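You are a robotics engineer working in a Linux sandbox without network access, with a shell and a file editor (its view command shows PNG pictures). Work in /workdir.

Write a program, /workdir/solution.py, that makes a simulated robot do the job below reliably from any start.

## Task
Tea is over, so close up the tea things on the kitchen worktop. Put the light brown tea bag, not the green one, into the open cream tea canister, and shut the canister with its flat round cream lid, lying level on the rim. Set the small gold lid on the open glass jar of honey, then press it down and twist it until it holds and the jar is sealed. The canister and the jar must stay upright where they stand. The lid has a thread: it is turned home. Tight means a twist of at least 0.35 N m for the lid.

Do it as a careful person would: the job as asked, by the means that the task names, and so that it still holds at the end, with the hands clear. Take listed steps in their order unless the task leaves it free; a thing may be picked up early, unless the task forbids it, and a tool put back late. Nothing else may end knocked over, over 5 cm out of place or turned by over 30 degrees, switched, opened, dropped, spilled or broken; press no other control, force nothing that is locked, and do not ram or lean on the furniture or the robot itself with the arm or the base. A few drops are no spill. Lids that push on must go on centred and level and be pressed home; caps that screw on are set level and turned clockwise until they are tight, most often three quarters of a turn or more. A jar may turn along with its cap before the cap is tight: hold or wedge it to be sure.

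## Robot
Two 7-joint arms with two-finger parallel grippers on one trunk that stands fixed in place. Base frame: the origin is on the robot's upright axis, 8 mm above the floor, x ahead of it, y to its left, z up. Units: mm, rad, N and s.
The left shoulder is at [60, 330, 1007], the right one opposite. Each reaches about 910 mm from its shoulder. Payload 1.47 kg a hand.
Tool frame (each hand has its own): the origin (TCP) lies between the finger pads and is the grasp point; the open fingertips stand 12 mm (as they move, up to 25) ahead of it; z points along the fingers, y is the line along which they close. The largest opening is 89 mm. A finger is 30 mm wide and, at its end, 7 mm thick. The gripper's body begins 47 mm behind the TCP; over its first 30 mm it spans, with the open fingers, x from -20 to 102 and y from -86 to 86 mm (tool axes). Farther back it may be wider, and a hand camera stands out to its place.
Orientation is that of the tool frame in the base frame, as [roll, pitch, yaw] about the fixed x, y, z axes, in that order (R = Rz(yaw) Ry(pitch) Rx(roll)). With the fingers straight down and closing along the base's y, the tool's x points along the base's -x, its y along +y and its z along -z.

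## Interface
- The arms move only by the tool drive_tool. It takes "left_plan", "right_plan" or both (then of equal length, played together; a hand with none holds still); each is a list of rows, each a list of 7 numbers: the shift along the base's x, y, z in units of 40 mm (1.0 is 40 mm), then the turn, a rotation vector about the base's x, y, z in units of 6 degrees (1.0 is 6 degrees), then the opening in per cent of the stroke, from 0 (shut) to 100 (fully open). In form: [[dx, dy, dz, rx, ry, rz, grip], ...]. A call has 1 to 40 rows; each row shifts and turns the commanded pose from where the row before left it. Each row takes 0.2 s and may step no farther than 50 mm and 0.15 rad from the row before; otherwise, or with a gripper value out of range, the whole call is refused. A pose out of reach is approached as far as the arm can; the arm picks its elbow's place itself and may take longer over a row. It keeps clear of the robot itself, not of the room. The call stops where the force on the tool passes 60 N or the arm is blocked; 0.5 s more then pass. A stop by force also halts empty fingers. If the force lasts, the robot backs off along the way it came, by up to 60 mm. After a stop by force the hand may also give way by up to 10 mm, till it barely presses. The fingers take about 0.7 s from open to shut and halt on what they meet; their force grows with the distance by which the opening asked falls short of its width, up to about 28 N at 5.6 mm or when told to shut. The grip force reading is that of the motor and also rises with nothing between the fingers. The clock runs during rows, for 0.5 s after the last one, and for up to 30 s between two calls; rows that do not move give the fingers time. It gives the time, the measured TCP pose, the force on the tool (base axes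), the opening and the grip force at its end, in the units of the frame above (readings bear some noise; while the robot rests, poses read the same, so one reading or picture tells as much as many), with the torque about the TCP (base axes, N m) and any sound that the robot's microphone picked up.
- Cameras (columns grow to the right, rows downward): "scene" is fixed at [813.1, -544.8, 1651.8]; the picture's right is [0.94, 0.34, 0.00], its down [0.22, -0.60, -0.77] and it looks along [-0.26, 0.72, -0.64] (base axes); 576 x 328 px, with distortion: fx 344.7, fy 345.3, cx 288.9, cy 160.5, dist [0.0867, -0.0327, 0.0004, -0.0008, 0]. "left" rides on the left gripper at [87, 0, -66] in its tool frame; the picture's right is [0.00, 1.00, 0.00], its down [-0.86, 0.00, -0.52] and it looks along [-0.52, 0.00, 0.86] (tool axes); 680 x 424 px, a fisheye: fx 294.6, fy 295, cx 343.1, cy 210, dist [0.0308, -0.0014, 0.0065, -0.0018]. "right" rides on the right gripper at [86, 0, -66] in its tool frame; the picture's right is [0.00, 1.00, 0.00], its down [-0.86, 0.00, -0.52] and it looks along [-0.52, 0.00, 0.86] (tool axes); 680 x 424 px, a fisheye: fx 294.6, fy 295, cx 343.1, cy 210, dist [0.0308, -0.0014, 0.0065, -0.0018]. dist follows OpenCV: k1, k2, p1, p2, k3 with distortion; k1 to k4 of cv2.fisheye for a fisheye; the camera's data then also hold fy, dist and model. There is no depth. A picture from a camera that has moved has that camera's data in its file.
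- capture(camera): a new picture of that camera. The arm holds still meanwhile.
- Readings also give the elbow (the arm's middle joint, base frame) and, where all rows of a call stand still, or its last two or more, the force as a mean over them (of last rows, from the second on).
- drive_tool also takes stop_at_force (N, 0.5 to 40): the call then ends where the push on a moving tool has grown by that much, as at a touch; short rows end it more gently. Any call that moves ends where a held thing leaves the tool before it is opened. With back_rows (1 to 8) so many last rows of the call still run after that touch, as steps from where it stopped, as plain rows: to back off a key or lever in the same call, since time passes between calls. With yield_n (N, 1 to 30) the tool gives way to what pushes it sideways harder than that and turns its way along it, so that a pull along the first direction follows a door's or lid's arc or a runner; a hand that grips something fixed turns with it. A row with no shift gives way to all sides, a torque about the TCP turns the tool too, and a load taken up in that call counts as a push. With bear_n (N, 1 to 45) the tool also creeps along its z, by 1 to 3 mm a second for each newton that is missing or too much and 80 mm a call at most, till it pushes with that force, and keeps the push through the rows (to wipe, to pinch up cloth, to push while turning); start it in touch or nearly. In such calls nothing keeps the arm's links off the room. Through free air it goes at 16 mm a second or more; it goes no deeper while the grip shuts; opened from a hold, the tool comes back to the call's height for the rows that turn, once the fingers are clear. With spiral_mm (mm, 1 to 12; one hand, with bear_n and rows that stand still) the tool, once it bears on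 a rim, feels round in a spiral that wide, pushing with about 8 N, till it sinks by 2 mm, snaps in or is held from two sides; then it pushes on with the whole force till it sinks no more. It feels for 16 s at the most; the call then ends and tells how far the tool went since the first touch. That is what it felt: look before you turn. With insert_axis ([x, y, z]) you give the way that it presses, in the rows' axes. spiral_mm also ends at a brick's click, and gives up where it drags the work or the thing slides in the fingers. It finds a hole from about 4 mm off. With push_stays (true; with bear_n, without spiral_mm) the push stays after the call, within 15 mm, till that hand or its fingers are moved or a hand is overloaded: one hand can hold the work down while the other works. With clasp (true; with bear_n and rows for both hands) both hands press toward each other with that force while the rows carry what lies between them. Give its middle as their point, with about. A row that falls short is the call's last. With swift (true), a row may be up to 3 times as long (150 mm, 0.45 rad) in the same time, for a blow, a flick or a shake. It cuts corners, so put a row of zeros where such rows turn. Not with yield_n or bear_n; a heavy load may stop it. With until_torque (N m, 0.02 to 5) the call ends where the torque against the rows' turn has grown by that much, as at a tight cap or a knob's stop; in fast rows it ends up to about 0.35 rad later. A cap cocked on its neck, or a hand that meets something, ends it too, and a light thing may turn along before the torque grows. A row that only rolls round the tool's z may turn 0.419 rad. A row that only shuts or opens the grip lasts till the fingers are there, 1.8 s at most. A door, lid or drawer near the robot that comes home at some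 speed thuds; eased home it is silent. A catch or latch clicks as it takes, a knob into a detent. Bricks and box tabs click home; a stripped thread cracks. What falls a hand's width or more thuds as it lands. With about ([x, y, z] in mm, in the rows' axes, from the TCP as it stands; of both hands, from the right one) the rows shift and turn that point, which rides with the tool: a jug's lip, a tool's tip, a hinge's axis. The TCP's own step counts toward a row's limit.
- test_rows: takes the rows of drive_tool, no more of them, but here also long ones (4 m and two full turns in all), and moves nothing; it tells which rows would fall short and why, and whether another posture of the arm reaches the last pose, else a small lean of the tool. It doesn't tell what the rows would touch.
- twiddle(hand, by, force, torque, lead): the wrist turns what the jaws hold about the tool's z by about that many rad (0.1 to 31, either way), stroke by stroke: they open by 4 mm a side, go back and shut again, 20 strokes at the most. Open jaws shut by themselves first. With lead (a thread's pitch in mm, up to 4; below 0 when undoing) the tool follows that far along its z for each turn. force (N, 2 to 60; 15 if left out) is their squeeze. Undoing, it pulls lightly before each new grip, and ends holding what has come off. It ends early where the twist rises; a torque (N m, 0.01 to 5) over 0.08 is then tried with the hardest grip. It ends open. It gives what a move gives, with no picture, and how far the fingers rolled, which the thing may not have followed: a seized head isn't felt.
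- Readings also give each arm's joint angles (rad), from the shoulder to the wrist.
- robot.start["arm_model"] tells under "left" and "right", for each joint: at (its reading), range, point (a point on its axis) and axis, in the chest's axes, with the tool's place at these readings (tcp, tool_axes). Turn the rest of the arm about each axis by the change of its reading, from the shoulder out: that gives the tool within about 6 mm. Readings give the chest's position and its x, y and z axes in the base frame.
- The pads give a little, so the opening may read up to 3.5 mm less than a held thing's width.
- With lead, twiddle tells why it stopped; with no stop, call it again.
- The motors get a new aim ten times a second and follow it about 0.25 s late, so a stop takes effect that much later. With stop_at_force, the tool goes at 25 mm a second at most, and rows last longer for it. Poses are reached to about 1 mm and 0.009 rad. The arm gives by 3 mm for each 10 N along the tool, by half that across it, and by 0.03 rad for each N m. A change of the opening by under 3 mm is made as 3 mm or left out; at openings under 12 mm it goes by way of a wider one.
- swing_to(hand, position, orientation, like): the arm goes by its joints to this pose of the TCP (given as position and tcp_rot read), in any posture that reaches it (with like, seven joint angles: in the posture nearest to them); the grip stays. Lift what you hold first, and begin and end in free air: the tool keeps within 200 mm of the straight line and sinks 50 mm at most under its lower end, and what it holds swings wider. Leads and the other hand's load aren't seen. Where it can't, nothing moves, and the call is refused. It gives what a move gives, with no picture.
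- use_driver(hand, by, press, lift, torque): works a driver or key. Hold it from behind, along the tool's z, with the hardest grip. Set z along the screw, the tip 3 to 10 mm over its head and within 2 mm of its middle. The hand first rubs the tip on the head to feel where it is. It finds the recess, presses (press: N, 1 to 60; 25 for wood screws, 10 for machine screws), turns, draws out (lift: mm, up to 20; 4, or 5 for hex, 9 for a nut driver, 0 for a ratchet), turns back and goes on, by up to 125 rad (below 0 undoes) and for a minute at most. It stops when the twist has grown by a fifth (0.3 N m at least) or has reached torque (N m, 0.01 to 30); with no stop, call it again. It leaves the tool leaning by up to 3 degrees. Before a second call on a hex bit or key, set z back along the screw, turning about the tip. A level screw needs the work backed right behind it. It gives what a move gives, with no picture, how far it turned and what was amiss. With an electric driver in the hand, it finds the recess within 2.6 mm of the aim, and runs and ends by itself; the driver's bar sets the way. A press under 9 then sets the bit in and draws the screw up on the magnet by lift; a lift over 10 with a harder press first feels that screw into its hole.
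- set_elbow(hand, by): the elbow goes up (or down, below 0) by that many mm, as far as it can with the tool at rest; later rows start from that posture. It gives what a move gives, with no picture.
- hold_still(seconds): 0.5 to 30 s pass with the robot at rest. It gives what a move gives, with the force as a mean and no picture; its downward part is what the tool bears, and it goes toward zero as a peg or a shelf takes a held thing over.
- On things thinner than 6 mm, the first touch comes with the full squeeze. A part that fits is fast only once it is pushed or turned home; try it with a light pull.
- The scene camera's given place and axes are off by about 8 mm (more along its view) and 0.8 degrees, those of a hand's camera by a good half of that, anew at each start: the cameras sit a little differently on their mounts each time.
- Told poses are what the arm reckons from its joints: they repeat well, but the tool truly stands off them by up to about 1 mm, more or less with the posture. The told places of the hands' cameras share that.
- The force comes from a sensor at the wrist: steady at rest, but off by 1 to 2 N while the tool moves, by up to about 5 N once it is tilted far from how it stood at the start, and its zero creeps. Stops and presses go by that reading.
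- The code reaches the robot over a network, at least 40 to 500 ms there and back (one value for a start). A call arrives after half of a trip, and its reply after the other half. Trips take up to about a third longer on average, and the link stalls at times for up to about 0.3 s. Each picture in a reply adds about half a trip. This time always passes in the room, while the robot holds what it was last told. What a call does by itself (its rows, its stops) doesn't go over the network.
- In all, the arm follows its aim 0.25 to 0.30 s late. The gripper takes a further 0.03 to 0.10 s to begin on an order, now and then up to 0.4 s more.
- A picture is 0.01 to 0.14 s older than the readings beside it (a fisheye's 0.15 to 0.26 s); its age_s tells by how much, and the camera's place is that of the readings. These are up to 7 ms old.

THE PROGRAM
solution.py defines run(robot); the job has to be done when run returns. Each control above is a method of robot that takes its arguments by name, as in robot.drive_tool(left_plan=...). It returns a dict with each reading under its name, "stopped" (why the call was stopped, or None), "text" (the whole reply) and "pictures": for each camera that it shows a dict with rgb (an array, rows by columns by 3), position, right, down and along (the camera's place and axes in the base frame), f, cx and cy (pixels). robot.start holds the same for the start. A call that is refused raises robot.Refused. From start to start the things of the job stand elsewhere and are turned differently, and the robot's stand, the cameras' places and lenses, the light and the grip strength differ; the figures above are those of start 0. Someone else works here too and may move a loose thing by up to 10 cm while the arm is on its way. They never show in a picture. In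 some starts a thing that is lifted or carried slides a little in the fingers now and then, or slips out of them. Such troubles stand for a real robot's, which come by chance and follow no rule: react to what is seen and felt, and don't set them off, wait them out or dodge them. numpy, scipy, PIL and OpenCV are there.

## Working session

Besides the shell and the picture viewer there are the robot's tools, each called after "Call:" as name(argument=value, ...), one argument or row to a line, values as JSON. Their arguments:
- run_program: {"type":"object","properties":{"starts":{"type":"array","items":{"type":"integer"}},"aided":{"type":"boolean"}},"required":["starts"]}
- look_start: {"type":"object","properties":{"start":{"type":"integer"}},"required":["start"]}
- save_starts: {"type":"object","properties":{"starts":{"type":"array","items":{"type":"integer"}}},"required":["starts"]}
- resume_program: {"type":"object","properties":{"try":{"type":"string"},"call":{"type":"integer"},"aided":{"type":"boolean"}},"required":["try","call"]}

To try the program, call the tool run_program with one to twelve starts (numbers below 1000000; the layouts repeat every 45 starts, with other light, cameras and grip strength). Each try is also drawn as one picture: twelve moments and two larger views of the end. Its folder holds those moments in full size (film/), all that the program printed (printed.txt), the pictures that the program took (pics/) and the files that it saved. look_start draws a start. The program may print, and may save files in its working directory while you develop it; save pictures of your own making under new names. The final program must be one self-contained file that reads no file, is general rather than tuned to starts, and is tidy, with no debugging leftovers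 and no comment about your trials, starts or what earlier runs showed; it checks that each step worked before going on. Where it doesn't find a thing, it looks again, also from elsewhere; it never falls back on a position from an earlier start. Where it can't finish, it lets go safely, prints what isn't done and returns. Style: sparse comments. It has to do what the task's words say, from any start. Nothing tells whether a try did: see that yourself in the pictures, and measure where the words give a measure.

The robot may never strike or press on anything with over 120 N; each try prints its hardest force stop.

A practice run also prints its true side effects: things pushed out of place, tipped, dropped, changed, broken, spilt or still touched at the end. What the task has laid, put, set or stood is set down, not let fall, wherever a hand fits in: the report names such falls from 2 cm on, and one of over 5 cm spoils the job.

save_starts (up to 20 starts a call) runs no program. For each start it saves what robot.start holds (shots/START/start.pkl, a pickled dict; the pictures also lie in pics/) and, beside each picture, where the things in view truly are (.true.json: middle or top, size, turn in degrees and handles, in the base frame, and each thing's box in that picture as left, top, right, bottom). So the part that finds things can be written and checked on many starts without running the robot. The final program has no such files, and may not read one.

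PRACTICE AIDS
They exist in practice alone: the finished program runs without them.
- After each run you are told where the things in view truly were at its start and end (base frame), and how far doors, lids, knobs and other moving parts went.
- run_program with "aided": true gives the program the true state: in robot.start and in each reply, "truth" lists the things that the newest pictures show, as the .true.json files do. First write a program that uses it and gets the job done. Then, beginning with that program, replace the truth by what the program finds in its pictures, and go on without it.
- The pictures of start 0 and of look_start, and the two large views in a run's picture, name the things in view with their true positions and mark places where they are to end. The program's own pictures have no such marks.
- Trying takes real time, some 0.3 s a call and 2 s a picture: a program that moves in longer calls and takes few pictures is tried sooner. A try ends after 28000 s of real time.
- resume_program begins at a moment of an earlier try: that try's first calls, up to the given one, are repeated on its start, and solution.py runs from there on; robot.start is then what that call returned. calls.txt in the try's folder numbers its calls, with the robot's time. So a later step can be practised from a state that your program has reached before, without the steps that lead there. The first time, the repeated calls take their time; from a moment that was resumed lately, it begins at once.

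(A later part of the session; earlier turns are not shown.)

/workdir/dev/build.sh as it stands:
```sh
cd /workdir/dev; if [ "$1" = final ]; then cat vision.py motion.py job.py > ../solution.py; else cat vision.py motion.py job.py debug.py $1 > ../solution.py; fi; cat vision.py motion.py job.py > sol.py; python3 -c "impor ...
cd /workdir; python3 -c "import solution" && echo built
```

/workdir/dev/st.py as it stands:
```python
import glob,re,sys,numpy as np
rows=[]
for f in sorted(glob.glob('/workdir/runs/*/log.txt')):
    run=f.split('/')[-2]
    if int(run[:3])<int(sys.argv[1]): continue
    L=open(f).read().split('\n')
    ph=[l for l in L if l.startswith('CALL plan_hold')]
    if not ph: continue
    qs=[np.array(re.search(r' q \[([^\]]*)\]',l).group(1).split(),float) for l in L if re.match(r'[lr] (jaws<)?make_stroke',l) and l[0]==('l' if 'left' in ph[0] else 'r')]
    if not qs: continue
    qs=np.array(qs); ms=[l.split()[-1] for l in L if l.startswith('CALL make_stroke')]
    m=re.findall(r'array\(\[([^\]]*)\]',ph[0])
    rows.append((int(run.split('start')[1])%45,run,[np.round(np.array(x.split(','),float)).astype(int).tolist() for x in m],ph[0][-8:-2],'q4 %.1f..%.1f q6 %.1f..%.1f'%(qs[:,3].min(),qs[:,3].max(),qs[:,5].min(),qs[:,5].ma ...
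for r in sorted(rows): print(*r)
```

```bash
cd /workdir/dev; sed -i 's/ms\[-1\],sum/ms[-1:],sum/' st.py; python3 st.py 113 | grep 113_ | grep -v "No q4" | cut -c1-130; sh build.sh final; cp ../solution.py final_v124.py; python3 -m pyflakes ../solution.py 2>&1 | head; awk 'length>121' ../solution.py | wc -l; grep -nE "open\(|pickle|truth|_log" ../solution.py | head
```

```text
2 113_start497 [[-4, -9, 66], [75, -41, -91]]  'left q4 1.3..1.8 q6 0.2..1.1 ['50:2'] ['279:84'] 0
2 113_start542 [[-4, -9, 66], [75, -41, -91]]  'left q4 1.3..1.8 q6 0.2..1.1 ['50:2'] ['270:68'] 0
2 113_start587 [[-4, -9, 66], [75, -41, -96]]  'left q4 1.1..1.8 q6 0.2..1.3 ['55:3'] ['269:82'] 0
2 113_start61112 [[-4, -9, 66], [75, -41, -91]]  'left q4 1.3..1.8 q6 0.2..1.1 ['50:7'] ['273:63'] 0
6 113_start501 [[-9, 5, 46], [15, -6, -56]] 'right q4 1.2..1.5 q6 1.1..1.4 ['50:-2'] ['270:56'] 0
7 113_start502 [[-3, -10, 66], [65, -45, -100]]  'left q4 1.1..1.9 q6 0.2..1.4 ['54:0'] ['271:57'] 0
26 113_start521 [[-8, 6, 46], [5, -10, -65]] 'right q4 1.7..1.8 q6 1.2..1.3 ['55:4'] ['275:72'] 0
27 113_start522 [[-7, 7, 46], [15, -21, -71]] 'right q4 1.3..1.6 q6 1.1..1.4 ['50:-0'] ['268:69'] 0
40 113_start535 [[-4, 9, 66], [65, 66, 11]] 'right q4 1.1..1.5 q6 -0.1..0.8 ['55:4'] ['262:76'] 0
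42 113_start537 [[-3, -10, 66], [65, -44, -99]]  'left q4 1.1..1.9 q6 0.2..1.4 ['55:0'] ['270:79'] 0
built
python3.13: No module named pyflakes
0
```

Call:
run_program(
  starts=[100037,111061,122347,133522,144019,155871,166204,177733,188090,199468,210555,221806],
)

```text
start 100037: the program ran to its end; ended at 497 s after 306 calls; force stops 0; side effects: none; picture: runs/124_start100037/film.png
truly, at the start (base frame, mm): breakfast tea bag middle [670.0, 242.0, 921.0], turned 3.0 degrees; tea canister middle [799.0, 268.0, 985.0], turned 3.0 degrees; tea canister lid middle [692.0, 393.0, 931.0], turned 3.0 degrees; clover honey jar middle [697.0, 23.0, 974.0], turned -70.0 degrees
truly, at the end (base frame, mm): tea canister middle [804.0, 268.0, 985.0], turned 2.0 degrees; tea canister lid middle [805.0, 268.0, 1058.0], turned -8.0 degrees; clover honey jar middle [695.0, 22.0, 974.0], turned -71.0 degrees; small glass board middle [725.0, 334.0, 915.0], turned 3.0 degrees; lid middle [695.0, 22.0, 1027.0], turned 110.0 degrees; large glass board middle [750.0, -155.0, 915.0], turned 3.0 degrees
truly, parts that move: kettle lid turns from 0 (shut) to 82 (open) degrees: -0 at the start, -0 to -0 on the way, -0 at the end; cutlery unit right drawer slides from 0 (shut) to 417 (open) mm: 0 at the start, 0 to 0 on the way, 0 at the end; cutlery unit left drawer slides from 0 (shut) to 417 (open) mm: 0 at the start, 0 to 0 on the way, 0 at the end
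Done. The gold lid took a twist of 0.59 N m.

start 111061: the program ran to its end; ended at 534 s after 320 calls; force stops 0; side effects: none; picture: runs/124_start111061/film.png
truly, at the start (base frame, mm): breakfast tea bag middle [615.0, -384.0, 914.0], turned -50.0 degrees; tea canister middle [715.0, -470.0, 978.0], turned -50.0 degrees; tea canister lid middle [750.0, -310.0, 924.0], turned -50.0 degrees; clover honey jar middle [504.0, -610.0, 967.0], turned 160.0 degrees
truly, at the end (base frame, mm): breakfast tea bag middle [722.0, -470.0, 918.0], turned -12.0 degrees; tea canister middle [723.0, -470.0, 978.0], turned -50.0 degrees; tea canister lid middle [723.0, -470.0, 1051.0], turned -64.0 degrees; clover honey jar middle [498.0, -598.0, 967.0], turned 142.0 degrees; lid middle [498.0, -598.0, 1020.0], turned 46.0 degrees; small glass board middle [724.0, -372.0, 908.0], turned -50.0 degrees; brown mug middle [776.0, -649.0, 1180.0], turned -120.0 degrees
truly, parts that move: front right ring knob turns from 0 (shut) to 165 (open) degrees: 0 at the start, 0 to 0 on the way, 0 at the end; back right ring knob turns from 0 (shut) to 165 (open) degrees: 0 at the start, 0 to 0 on the way, 0 at the end; top oven dial turns from 0 (shut) to 200 (open) degrees: 0 at the start, 0 to 0 on the way, 0 at the end; kettle lid turns from 0 (shut) to 82 (open) degrees: -0 at the start, -0 to -0 on the way, -0 at the end; cutlery unit right drawer slides from 0 (shut) to 417 (open) mm: 0 at the start, 0 to 0 on the way, 0 at the end; kettle switch turns from 0 (shut) to 14 (open) degrees: -0 at the start, -0 to -0 on the way, -0 at the end; cutlery unit left drawer slides from 0 (shut) to 417 (open) mm: 0 at the start, 0 to 0 on the way, 0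 at the end
Done. The gold lid took a twist of 0.43 N m.

start 122347: the program ran to its end; ended at 517 s after 317 calls; force stops 0; side effects: none; picture: runs/124_start122347/film.png
truly, at the start (base frame, mm): breakfast tea bag middle [578.0, -369.0, 919.0], turned -47.0 degrees; tea canister middle [681.0, -450.0, 983.0], turned -47.0 degrees; tea canister lid middle [708.0, -288.0, 928.0], turned -47.0 degrees; clover honey jar middle [496.0, -667.0, 972.0], turned -79.0 degrees
truly, at the end (base frame, mm): breakfast tea bag middle [683.0, -450.0, 923.0], turned -11.0 degrees; tea canister middle [687.0, -450.0, 983.0], turned -47.0 degrees; tea canister lid middle [688.0, -450.0, 1055.0], turned -62.0 degrees; clover honey jar middle [488.0, -656.0, 972.0], turned -87.0 degrees; small glass board middle [685.0, -351.0, 913.0], turned -47.0 degrees; lid middle [488.0, -656.0, 1024.0], turned 56.0 degrees; brown mug middle [751.0, -625.0, 1185.0], turned -117.0 degrees; white mug middle [771.0, -605.0, 995.0], turned -142.0 degrees
truly, parts that move: front right ring knob turns from 0 (shut) to 165 (open) degrees: 0 at the start, 0 to 0 on the way, 0 at the end; top oven dial turns from 0 (shut) to 200 (open) degrees: 0 at the start, 0 to 0 on the way, 0 at the end; kettle lid turns from 0 (shut) to 82 (open) degrees: -0 at the start, -0 to -0 on the way, -0 at the end; cutlery unit right drawer slides from 0 (shut) to 417 (open) mm: 0 at the start, 0 to 0 on the way, 0 at the end; kettle switch turns from 0 (shut) to 14 (open) degrees: -0 at the start, -0 to -0 on the way, -0 at the end
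Done. The gold lid took a twist of 0.44 N m.

start 133522: the program ran to its end; ended at 625 s after 325 calls; force stops 0; side effects: none; picture: runs/124_start133522/film.png
truly, at the start (base frame, mm): breakfast tea bag middle [676.0, 275.0, 925.0], turned 4.0 degrees; tea canister middle [804.0, 304.0, 989.0], turned 4.0 degrees; tea canister lid middle [695.0, 427.0, 934.0], turned 4.0 degrees; clover honey jar middle [677.0, 48.0, 978.0], turned -59.0 degrees
truly, at the end (base frame, mm): tea canister middle [809.0, 305.0, 989.0], turned 4.0 degrees; tea canister lid middle [809.0, 305.0, 1061.0], turned -6.0 degrees; clover honey jar middle [676.0, 48.0, 978.0], turned -66.0 degrees; small glass board middle [730.0, 369.0, 919.0], turned 4.0 degrees; lid middle [676.0, 48.0, 1030.0], turned 98.0 degrees; large glass board middle [763.0, -120.0, 919.0], turned 4.0 degrees
truly, parts that move: kettle lid turns from 0 (shut) to 82 (open) degrees: -0 at the start, -0 to -0 on the way, -0 at the end; cutlery unit right drawer slides from 0 (shut) to 417 (open) mm: 0 at the start, 0 to 0 on the way, 0 at the end; cutlery unit left drawer slides from 0 (shut) to 417 (open) mm: 0 at the start, 0 to 0 on the way, 0 at the end
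Done. The gold lid took a twist of 0.52 N m.

start 144019: the program ran to its end; ended at 521 s after 283 calls; force stops 0; side effects: none; picture: runs/124_start144019/film.png
truly, at the start (base frame, mm): breakfast tea bag middle [603.0, 173.0, 914.0], turned 4.0 degrees; tea canister middle [731.0, 202.0, 978.0], turned 4.0 degrees; tea canister lid middle [623.0, 325.0, 923.0], turned 4.0 degrees; clover honey jar middle [586.0, -181.0, 967.0], turned -117.0 degrees
truly, at the end (base frame, mm): tea canister middle [734.0, 201.0, 978.0], turned 4.0 degrees; tea canister lid middle [734.0, 201.0, 1050.0], turned -7.0 degrees; clover honey jar middle [585.0, -181.0, 967.0], turned -116.0 degrees; lid middle [585.0, -181.0, 1019.0], turned 40.0 degrees; small glass board middle [657.0, 267.0, 908.0], turned 4.0 degrees; large glass board middle [689.0, -222.0, 908.0], turned 4.0 degrees; kettle lid middle [906.0, 429.0, 1120.0], turned to -0.0 degrees (shut 0.0, open 82.0); brown mug middle [912.0, 145.0, 1180.0], turned -66.0 degrees
truly, parts that move: kettle lid turns from 0 (shut) to 82 (open) degrees: -0 at the start, -0 to -0 on the way, -0 at the end; kettle switch turns from 0 (shut) to 14 (open) degrees: -0 at the start, -0 to -0 on the way, -0 at the end; cutlery unit right drawer slides from 0 (shut) to 417 (open) mm: 0 at the start, 0 to 0 on the way, 0 at the end
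Done. The gold lid took a twist of 0.76 N m.

start 155871: the program ran to its end; ended at 492 s after 287 calls; force stops 0; side effects: none; picture: runs/124_start155871/film.png
truly, at the start (base frame, mm): breakfast tea bag middle [709.0, 238.0, 927.0], turned 1.0 degrees; tea canister middle [839.0, 261.0, 991.0], turned 1.0 degrees; tea canister lid middle [736.0, 389.0, 937.0], turned 1.0 degrees; clover honey jar middle [683.0, -4.0, 980.0], turned -113.0 degrees
truly, at the end (base frame, mm): tea canister middle [846.0, 260.0, 991.0], turned 1.0 degrees; tea canister lid middle [846.0, 260.0, 1064.0], turned -9.0 degrees; clover honey jar middle [681.0, -5.0, 980.0], turned -113.0 degrees; small glass board middle [767.0, 330.0, 921.0], turned 1.0 degrees; lid middle [681.0, -5.0, 1033.0], turned 108.0 degrees; large glass board middle [779.0, -160.0, 921.0], turned 1.0 degrees
truly, parts that move: kettle lid turns from 0 (shut) to 82 (open) degrees: -0 at the start, -0 to -0 on the way, -0 at the end; cutlery unit right drawer slides from 0 (shut) to 417 (open) mm: 0 at the start, 0 to 0 on the way, 0 at the end; cutlery unit left drawer slides from 0 (shut) to 417 (open) mm: 0 at the start, 0 to 0 on the way, 0 at the end
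Done. The gold lid took a twist of 0.74 N m.

start 166204: the program ran to its end; ended at 522 s after 277 calls; force stops 0; side effects: none; picture: runs/124_start166204/film.png
truly, at the start (base frame, mm): breakfast tea bag middle [603.0, 173.0, 914.0], turned 4.0 degrees; tea canister middle [731.0, 201.0, 978.0], turned 4.0 degrees; tea canister lid middle [623.0, 325.0, 923.0], turned 4.0 degrees; clover honey jar middle [586.0, -181.0, 967.0], turned -117.0 degrees
truly, at the end (base frame, mm): tea canister middle [741.0, 197.0, 978.0], turned 4.0 degrees; tea canister lid middle [741.0, 197.0, 1050.0], turned -7.0 degrees; clover honey jar middle [585.0, -181.0, 967.0], turned -117.0 degrees; lid middle [585.0, -181.0, 1019.0], turned 40.0 degrees; small glass board middle [658.0, 267.0, 908.0], turned 4.0 degrees; large glass board middle [689.0, -222.0, 908.0], turned 4.0 degrees; kettle lid middle [906.0, 429.0, 1120.0], turned to -0.0 degrees (shut 0.0, open 82.0); brown mug middle [912.0, 145.0, 1180.0], turned -66.0 degrees
truly, parts that move: kettle lid turns from 0 (shut) to 82 (open) degrees: -0 at the start, -0 to -0 on the way, -0 at the end; cutlery unit right drawer slides from 0 (shut) to 417 (open) mm: 0 at the start, 0 to 0 on the way, 0 at the end
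Done. The gold lid took a twist of 0.93 N m.

start 177733: the program ran to its end; ended at 576 s after 271 calls; force stops 0; side effects: none; picture: runs/124_start177733/film.png
truly, at the start (base frame, mm): breakfast tea bag middle [578.0, 126.0, 916.0], turned 171.0 degrees; tea canister middle [766.0, 121.0, 980.0], turned 0.0 degrees; tea canister lid middle [665.0, 251.0, 926.0], turned 0.0 degrees; clover honey jar middle [598.0, -280.0, 969.0], turned -90.0 degrees
truly, at the end (base frame, mm): tea canister middle [774.0, 118.0, 980.0], turned 0.0 degrees; tea canister lid middle [774.0, 118.0, 1053.0], turned -9.0 degrees; clover honey jar middle [595.0, -279.0, 969.0], turned -90.0 degrees; lid middle [595.0, -279.0, 1022.0], turned 16.0 degrees; large glass board middle [697.0, -299.0, 910.0], turned 0.0 degrees; small glass board middle [699.0, 190.0, 910.0], turned 0.0 degrees
truly, parts that move: kettle lid turns from 0 (shut) to 82 (open) degrees: -0 at the start, -0 to -0 on the way, -0 at the end; cutlery unit right drawer slides from 0 (shut) to 417 (open) mm: 0 at the start, 0 to 0 on the way, 0 at the end
Done. The gold lid took a twist of 0.51 N m.

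start 188090: the program ran to its end; ended at 510 s after 275 calls; force stops 0; side effects: none; picture: runs/124_start188090/film.png
truly, at the start (base frame, mm): breakfast tea bag middle [626.0, 37.0, 913.0], turned -2.0 degrees; tea canister middle [756.0, 53.0, 977.0], turned -2.0 degrees; tea canister lid middle [661.0, 186.0, 923.0], turned -2.0 degrees; clover honey jar middle [752.0, -248.0, 966.0], turned -66.0 degrees
truly, at the end (base frame, mm): tea canister middle [764.0, 48.0, 977.0], turned -2.0 degrees; tea canister lid middle [764.0, 48.0, 1050.0], turned -10.0 degrees; clover honey jar middle [749.0, -247.0, 966.0], turned -67.0 degrees; lid middle [749.0, -247.0, 1019.0], turned 105.0 degrees; large glass board middle [672.0, -365.0, 907.0], turned -2.0 degrees; small glass board middle [689.0, 125.0, 907.0], turned -2.0 degrees
truly, parts that move: kettle lid turns from 0 (shut) to 82 (open) degrees: -0 at the start, -0 to -0 on the way, -0 at the end; cutlery unit right drawer slides from 0 (shut) to 417 (open) mm: 0 at the start, 0 to 0 on the way, 0 at the end
Done. The gold lid took a twist of 0.70 N m.

start 199468: the program ran to its end; ended at 614 s after 319 calls; force stops 0; side effects: none; picture: runs/124_start199468/film.png
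truly, at the start (base frame, mm): breakfast tea bag middle [578.0, 126.0, 916.0], turned 171.0 degrees; tea canister middle [766.0, 121.0, 980.0], turned 0.0 degrees; tea canister lid middle [665.0, 251.0, 926.0], turned 0.0 degrees; clover honey jar middle [598.0, -280.0, 969.0], turned -90.0 degrees
truly, at the end (base frame, mm): tea canister middle [772.0, 119.0, 980.0], turned 1.0 degrees; tea canister lid middle [773.0, 119.0, 1053.0], turned -8.0 degrees; clover honey jar middle [597.0, -279.0, 969.0], turned -87.0 degrees; lid middle [597.0, -279.0, 1022.0], turned 19.0 degrees; large glass board middle [697.0, -299.0, 910.0], turned 0.0 degrees; small glass board middle [695.0, 191.0, 910.0], turned 0.0 degrees
truly, parts that move: kettle lid turns from 0 (shut) to 82 (open) degrees: -0 at the start, -0 to -0 on the way, -0 at the end; cutlery unit right drawer slides from 0 (shut) to 417 (open) mm: 0 at the start, 0 to 0 on the way, 0 at the end
Done. The gold lid took a twist of 0.78 N m.

start 210555: the program ran to its end; ended at 483 s after 294 calls; force stops 0; side effects: none; picture: runs/124_start210555/film.png
truly, at the start (base frame, mm): breakfast tea bag middle [681.0, 265.0, 910.0], turned 7.0 degrees; tea canister middle [808.0, 300.0, 974.0], turned 7.0 degrees; tea canister lid middle [693.0, 418.0, 920.0], turned 7.0 degrees; clover honey jar middle [734.0, -45.0, 963.0], turned -123.0 degrees
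truly, at the end (base frame, mm): tea canister middle [815.0, 298.0, 974.0], turned 6.0 degrees; tea canister lid middle [815.0, 298.0, 1047.0], turned -4.0 degrees; clover honey jar middle [733.0, -49.0, 963.0], turned -135.0 degrees; small glass board middle [732.0, 362.0, 904.0], turned 7.0 degrees; lid middle [733.0, -49.0, 1016.0], turned 69.0 degrees
truly, parts that move: kettle lid turns from 0 (shut) to 82 (open) degrees: -0 at the start, -0 to -0 on the way, -0 at the end; cutlery unit right drawer slides from 0 (shut) to 417 (open) mm: 0 at the start, 0 to 0 on the way, 0 at the end; kettle switch turns from 0 (shut) to 14 (open) degrees: -0 at the start, -0 to -0 on the way, -0 at the end; cutlery unit left drawer slides from 0 (shut) to 417 (open) mm: 0 at the start, 0 to 0 on the way, 0 at the end
Done. The gold lid took a twist of 0.64 N m.

start 221806: the program ran to its end; ended at 619 s after 384 calls; force stops 0; side effects: none; picture: runs/124_start221806/film.png
truly, at the start (base frame, mm): breakfast tea bag middle [615.0, -384.0, 914.0], turned -50.0 degrees; tea canister middle [715.0, -470.0, 978.0], turned -50.0 degrees; tea canister lid middle [750.0, -310.0, 924.0], turned -50.0 degrees; clover honey jar middle [504.0, -610.0, 967.0], turned 160.0 degrees
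truly, at the end (base frame, mm): breakfast tea bag middle [723.0, -472.0, 918.0], turned 78.0 degrees; tea canister middle [723.0, -473.0, 978.0], turned -51.0 degrees; tea canister lid middle [724.0, -473.0, 1051.0], turned -63.0 degrees; clover honey jar middle [524.0, -620.0, 967.0], turned 86.0 degrees; lid middle [524.0, -620.0, 1020.0], turned -3.0 degrees; small glass board middle [724.0, -372.0, 908.0], turned -50.0 degrees; brown mug middle [776.0, -649.0, 1180.0], turned -120.0 degrees
truly, parts that move: front right ring knob turns from 0 (shut) to 165 (open) degrees: 0 at the start, 0 to 0 on the way, 0 at the end; back right ring knob turns from 0 (shut) to 165 (open) degrees: 0 at the start, 0 to 0 on the way, 0 at the end; top oven dial turns from 0 (shut) to 200 (open) degrees: 0 at the start, 0 to 0 on the way, 0 at the end; kettle lid turns from 0 (shut) to 82 (open) degrees: -0 at the start, -0 to -0 on the way, -0 at the end; cutlery unit right drawer slides from 0 (shut) to 417 (open) mm: 0 at the start, 0 to 0 on the way, 0 at the end; cutlery unit left drawer slides from 0 (shut) to 417 (open) mm: 0 at the start, 0 to 0 on the way, 0 at the end
Done. The gold lid took a twist of 0.37 N m.
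```

```bash
cd /workdir; ls; ls dev; wc -l solution.py dev/*.py | tail -50; ls runs | tail -20
```

```text
dev
pics
runs
shots
solution.py
start0
bagan.py
bagan2.py
bagfar.pkl
bagfar.py
bagset.pkl
bagset.py
build.sh
c2.py
callno.py
cam.py
capcol.py
capset.pkl
capset.py
cases4.py
chk.py
common.py
crops.py
data.py
debug.py
easestat.py
exp_jar2.py
fin.py
final_v103.py
final_v105.py
final_v124.py
final_v88.py
final_v96.py
flips.py
gen4.py
job.py
job_old.py
job_v113.py
job_v24.py
job_v28.py
job_v40.py
job_v55.py
job_v72.py
job_v86.py
job_v88.py
l.sh
lg.py
lib0.py
lidset.pkl
lidset.py
lst.py
m2118.png
m3377.png
mm.py
mont.py
motion.py
motion_v28.py
mounts.pkl
mounts2.pkl
mounts_true.pkl
o.png
o1.png
off.py
reach.py
relstat.py
s.sh
show.sh
sol.py
st.py
summ.py
t.py
t46.py
t532.py
t_408.py
t_415.py
t_442.py
t_cap.py
t_detect.py
t_finger.py
t_held.py
t_op.py
t_pinch.py
t_plan.py
t_x11.py
v0.py
vision.py
vision_old.py
vision_v88.py
wob.py
x1.py
x10.py
x11.py
x12.py
x13.py
x14.py
x15.py
x2.py
x3.py
x4.py
x4b.py
x5.py
x6.py
x7.py
x8.py
x9.py
    14 dev/lg.py
    59 dev/lib0.py
    33 dev/lidset.py
     8 dev/lst.py
    10 dev/mm.py
    14 dev/mont.py
   175 dev/motion.py
   149 dev/motion_v28.py
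    20 dev/off.py
    19 dev/reach.py
    15 dev/relstat.py
  1163 dev/sol.py
    14 dev/st.py
    31 dev/summ.py
    12 dev/t.py
     8 dev/t46.py
    21 dev/t532.py
    13 dev/t_408.py
     7 dev/t_415.py
    22 dev/t_442.py
    10 dev/t_cap.py
    18 dev/t_detect.py
    64 dev/t_finger.py
    33 dev/t_held.py
    14 dev/t_op.py
    11 dev/t_pinch.py
    13 dev/t_plan.py
    13 dev/t_x11.py
    42 dev/v0.py
   328 dev/vision.py
   190 dev/vision_old.py
   316 dev/vision_v88.py
    13 dev/wob.py
    16 dev/x1.py
     7 dev/x10.py
    16 dev/x11.py
    11 dev/x12.py
     6 dev/x13.py
    28 dev/x14.py
    31 dev/x15.py
    19 dev/x2.py
    11 dev/x3.py
    18 dev/x4.py
    16 dev/x4b.py
     5 dev/x5.py
    28 dev/x6.py
    17 dev/x7.py
    11 dev/x8.py
    11 dev/x9.py
 16586 total
123_start532
123_start541
123_start577
123_start586
123_start622
123_start631
123_start667
123_start676
124_start100037
124_start111061
124_start122347
124_start133522
124_start144019
124_start155871
124_start166204
124_start177733
124_start188090
124_start199468
124_start210555
124_start221806
```

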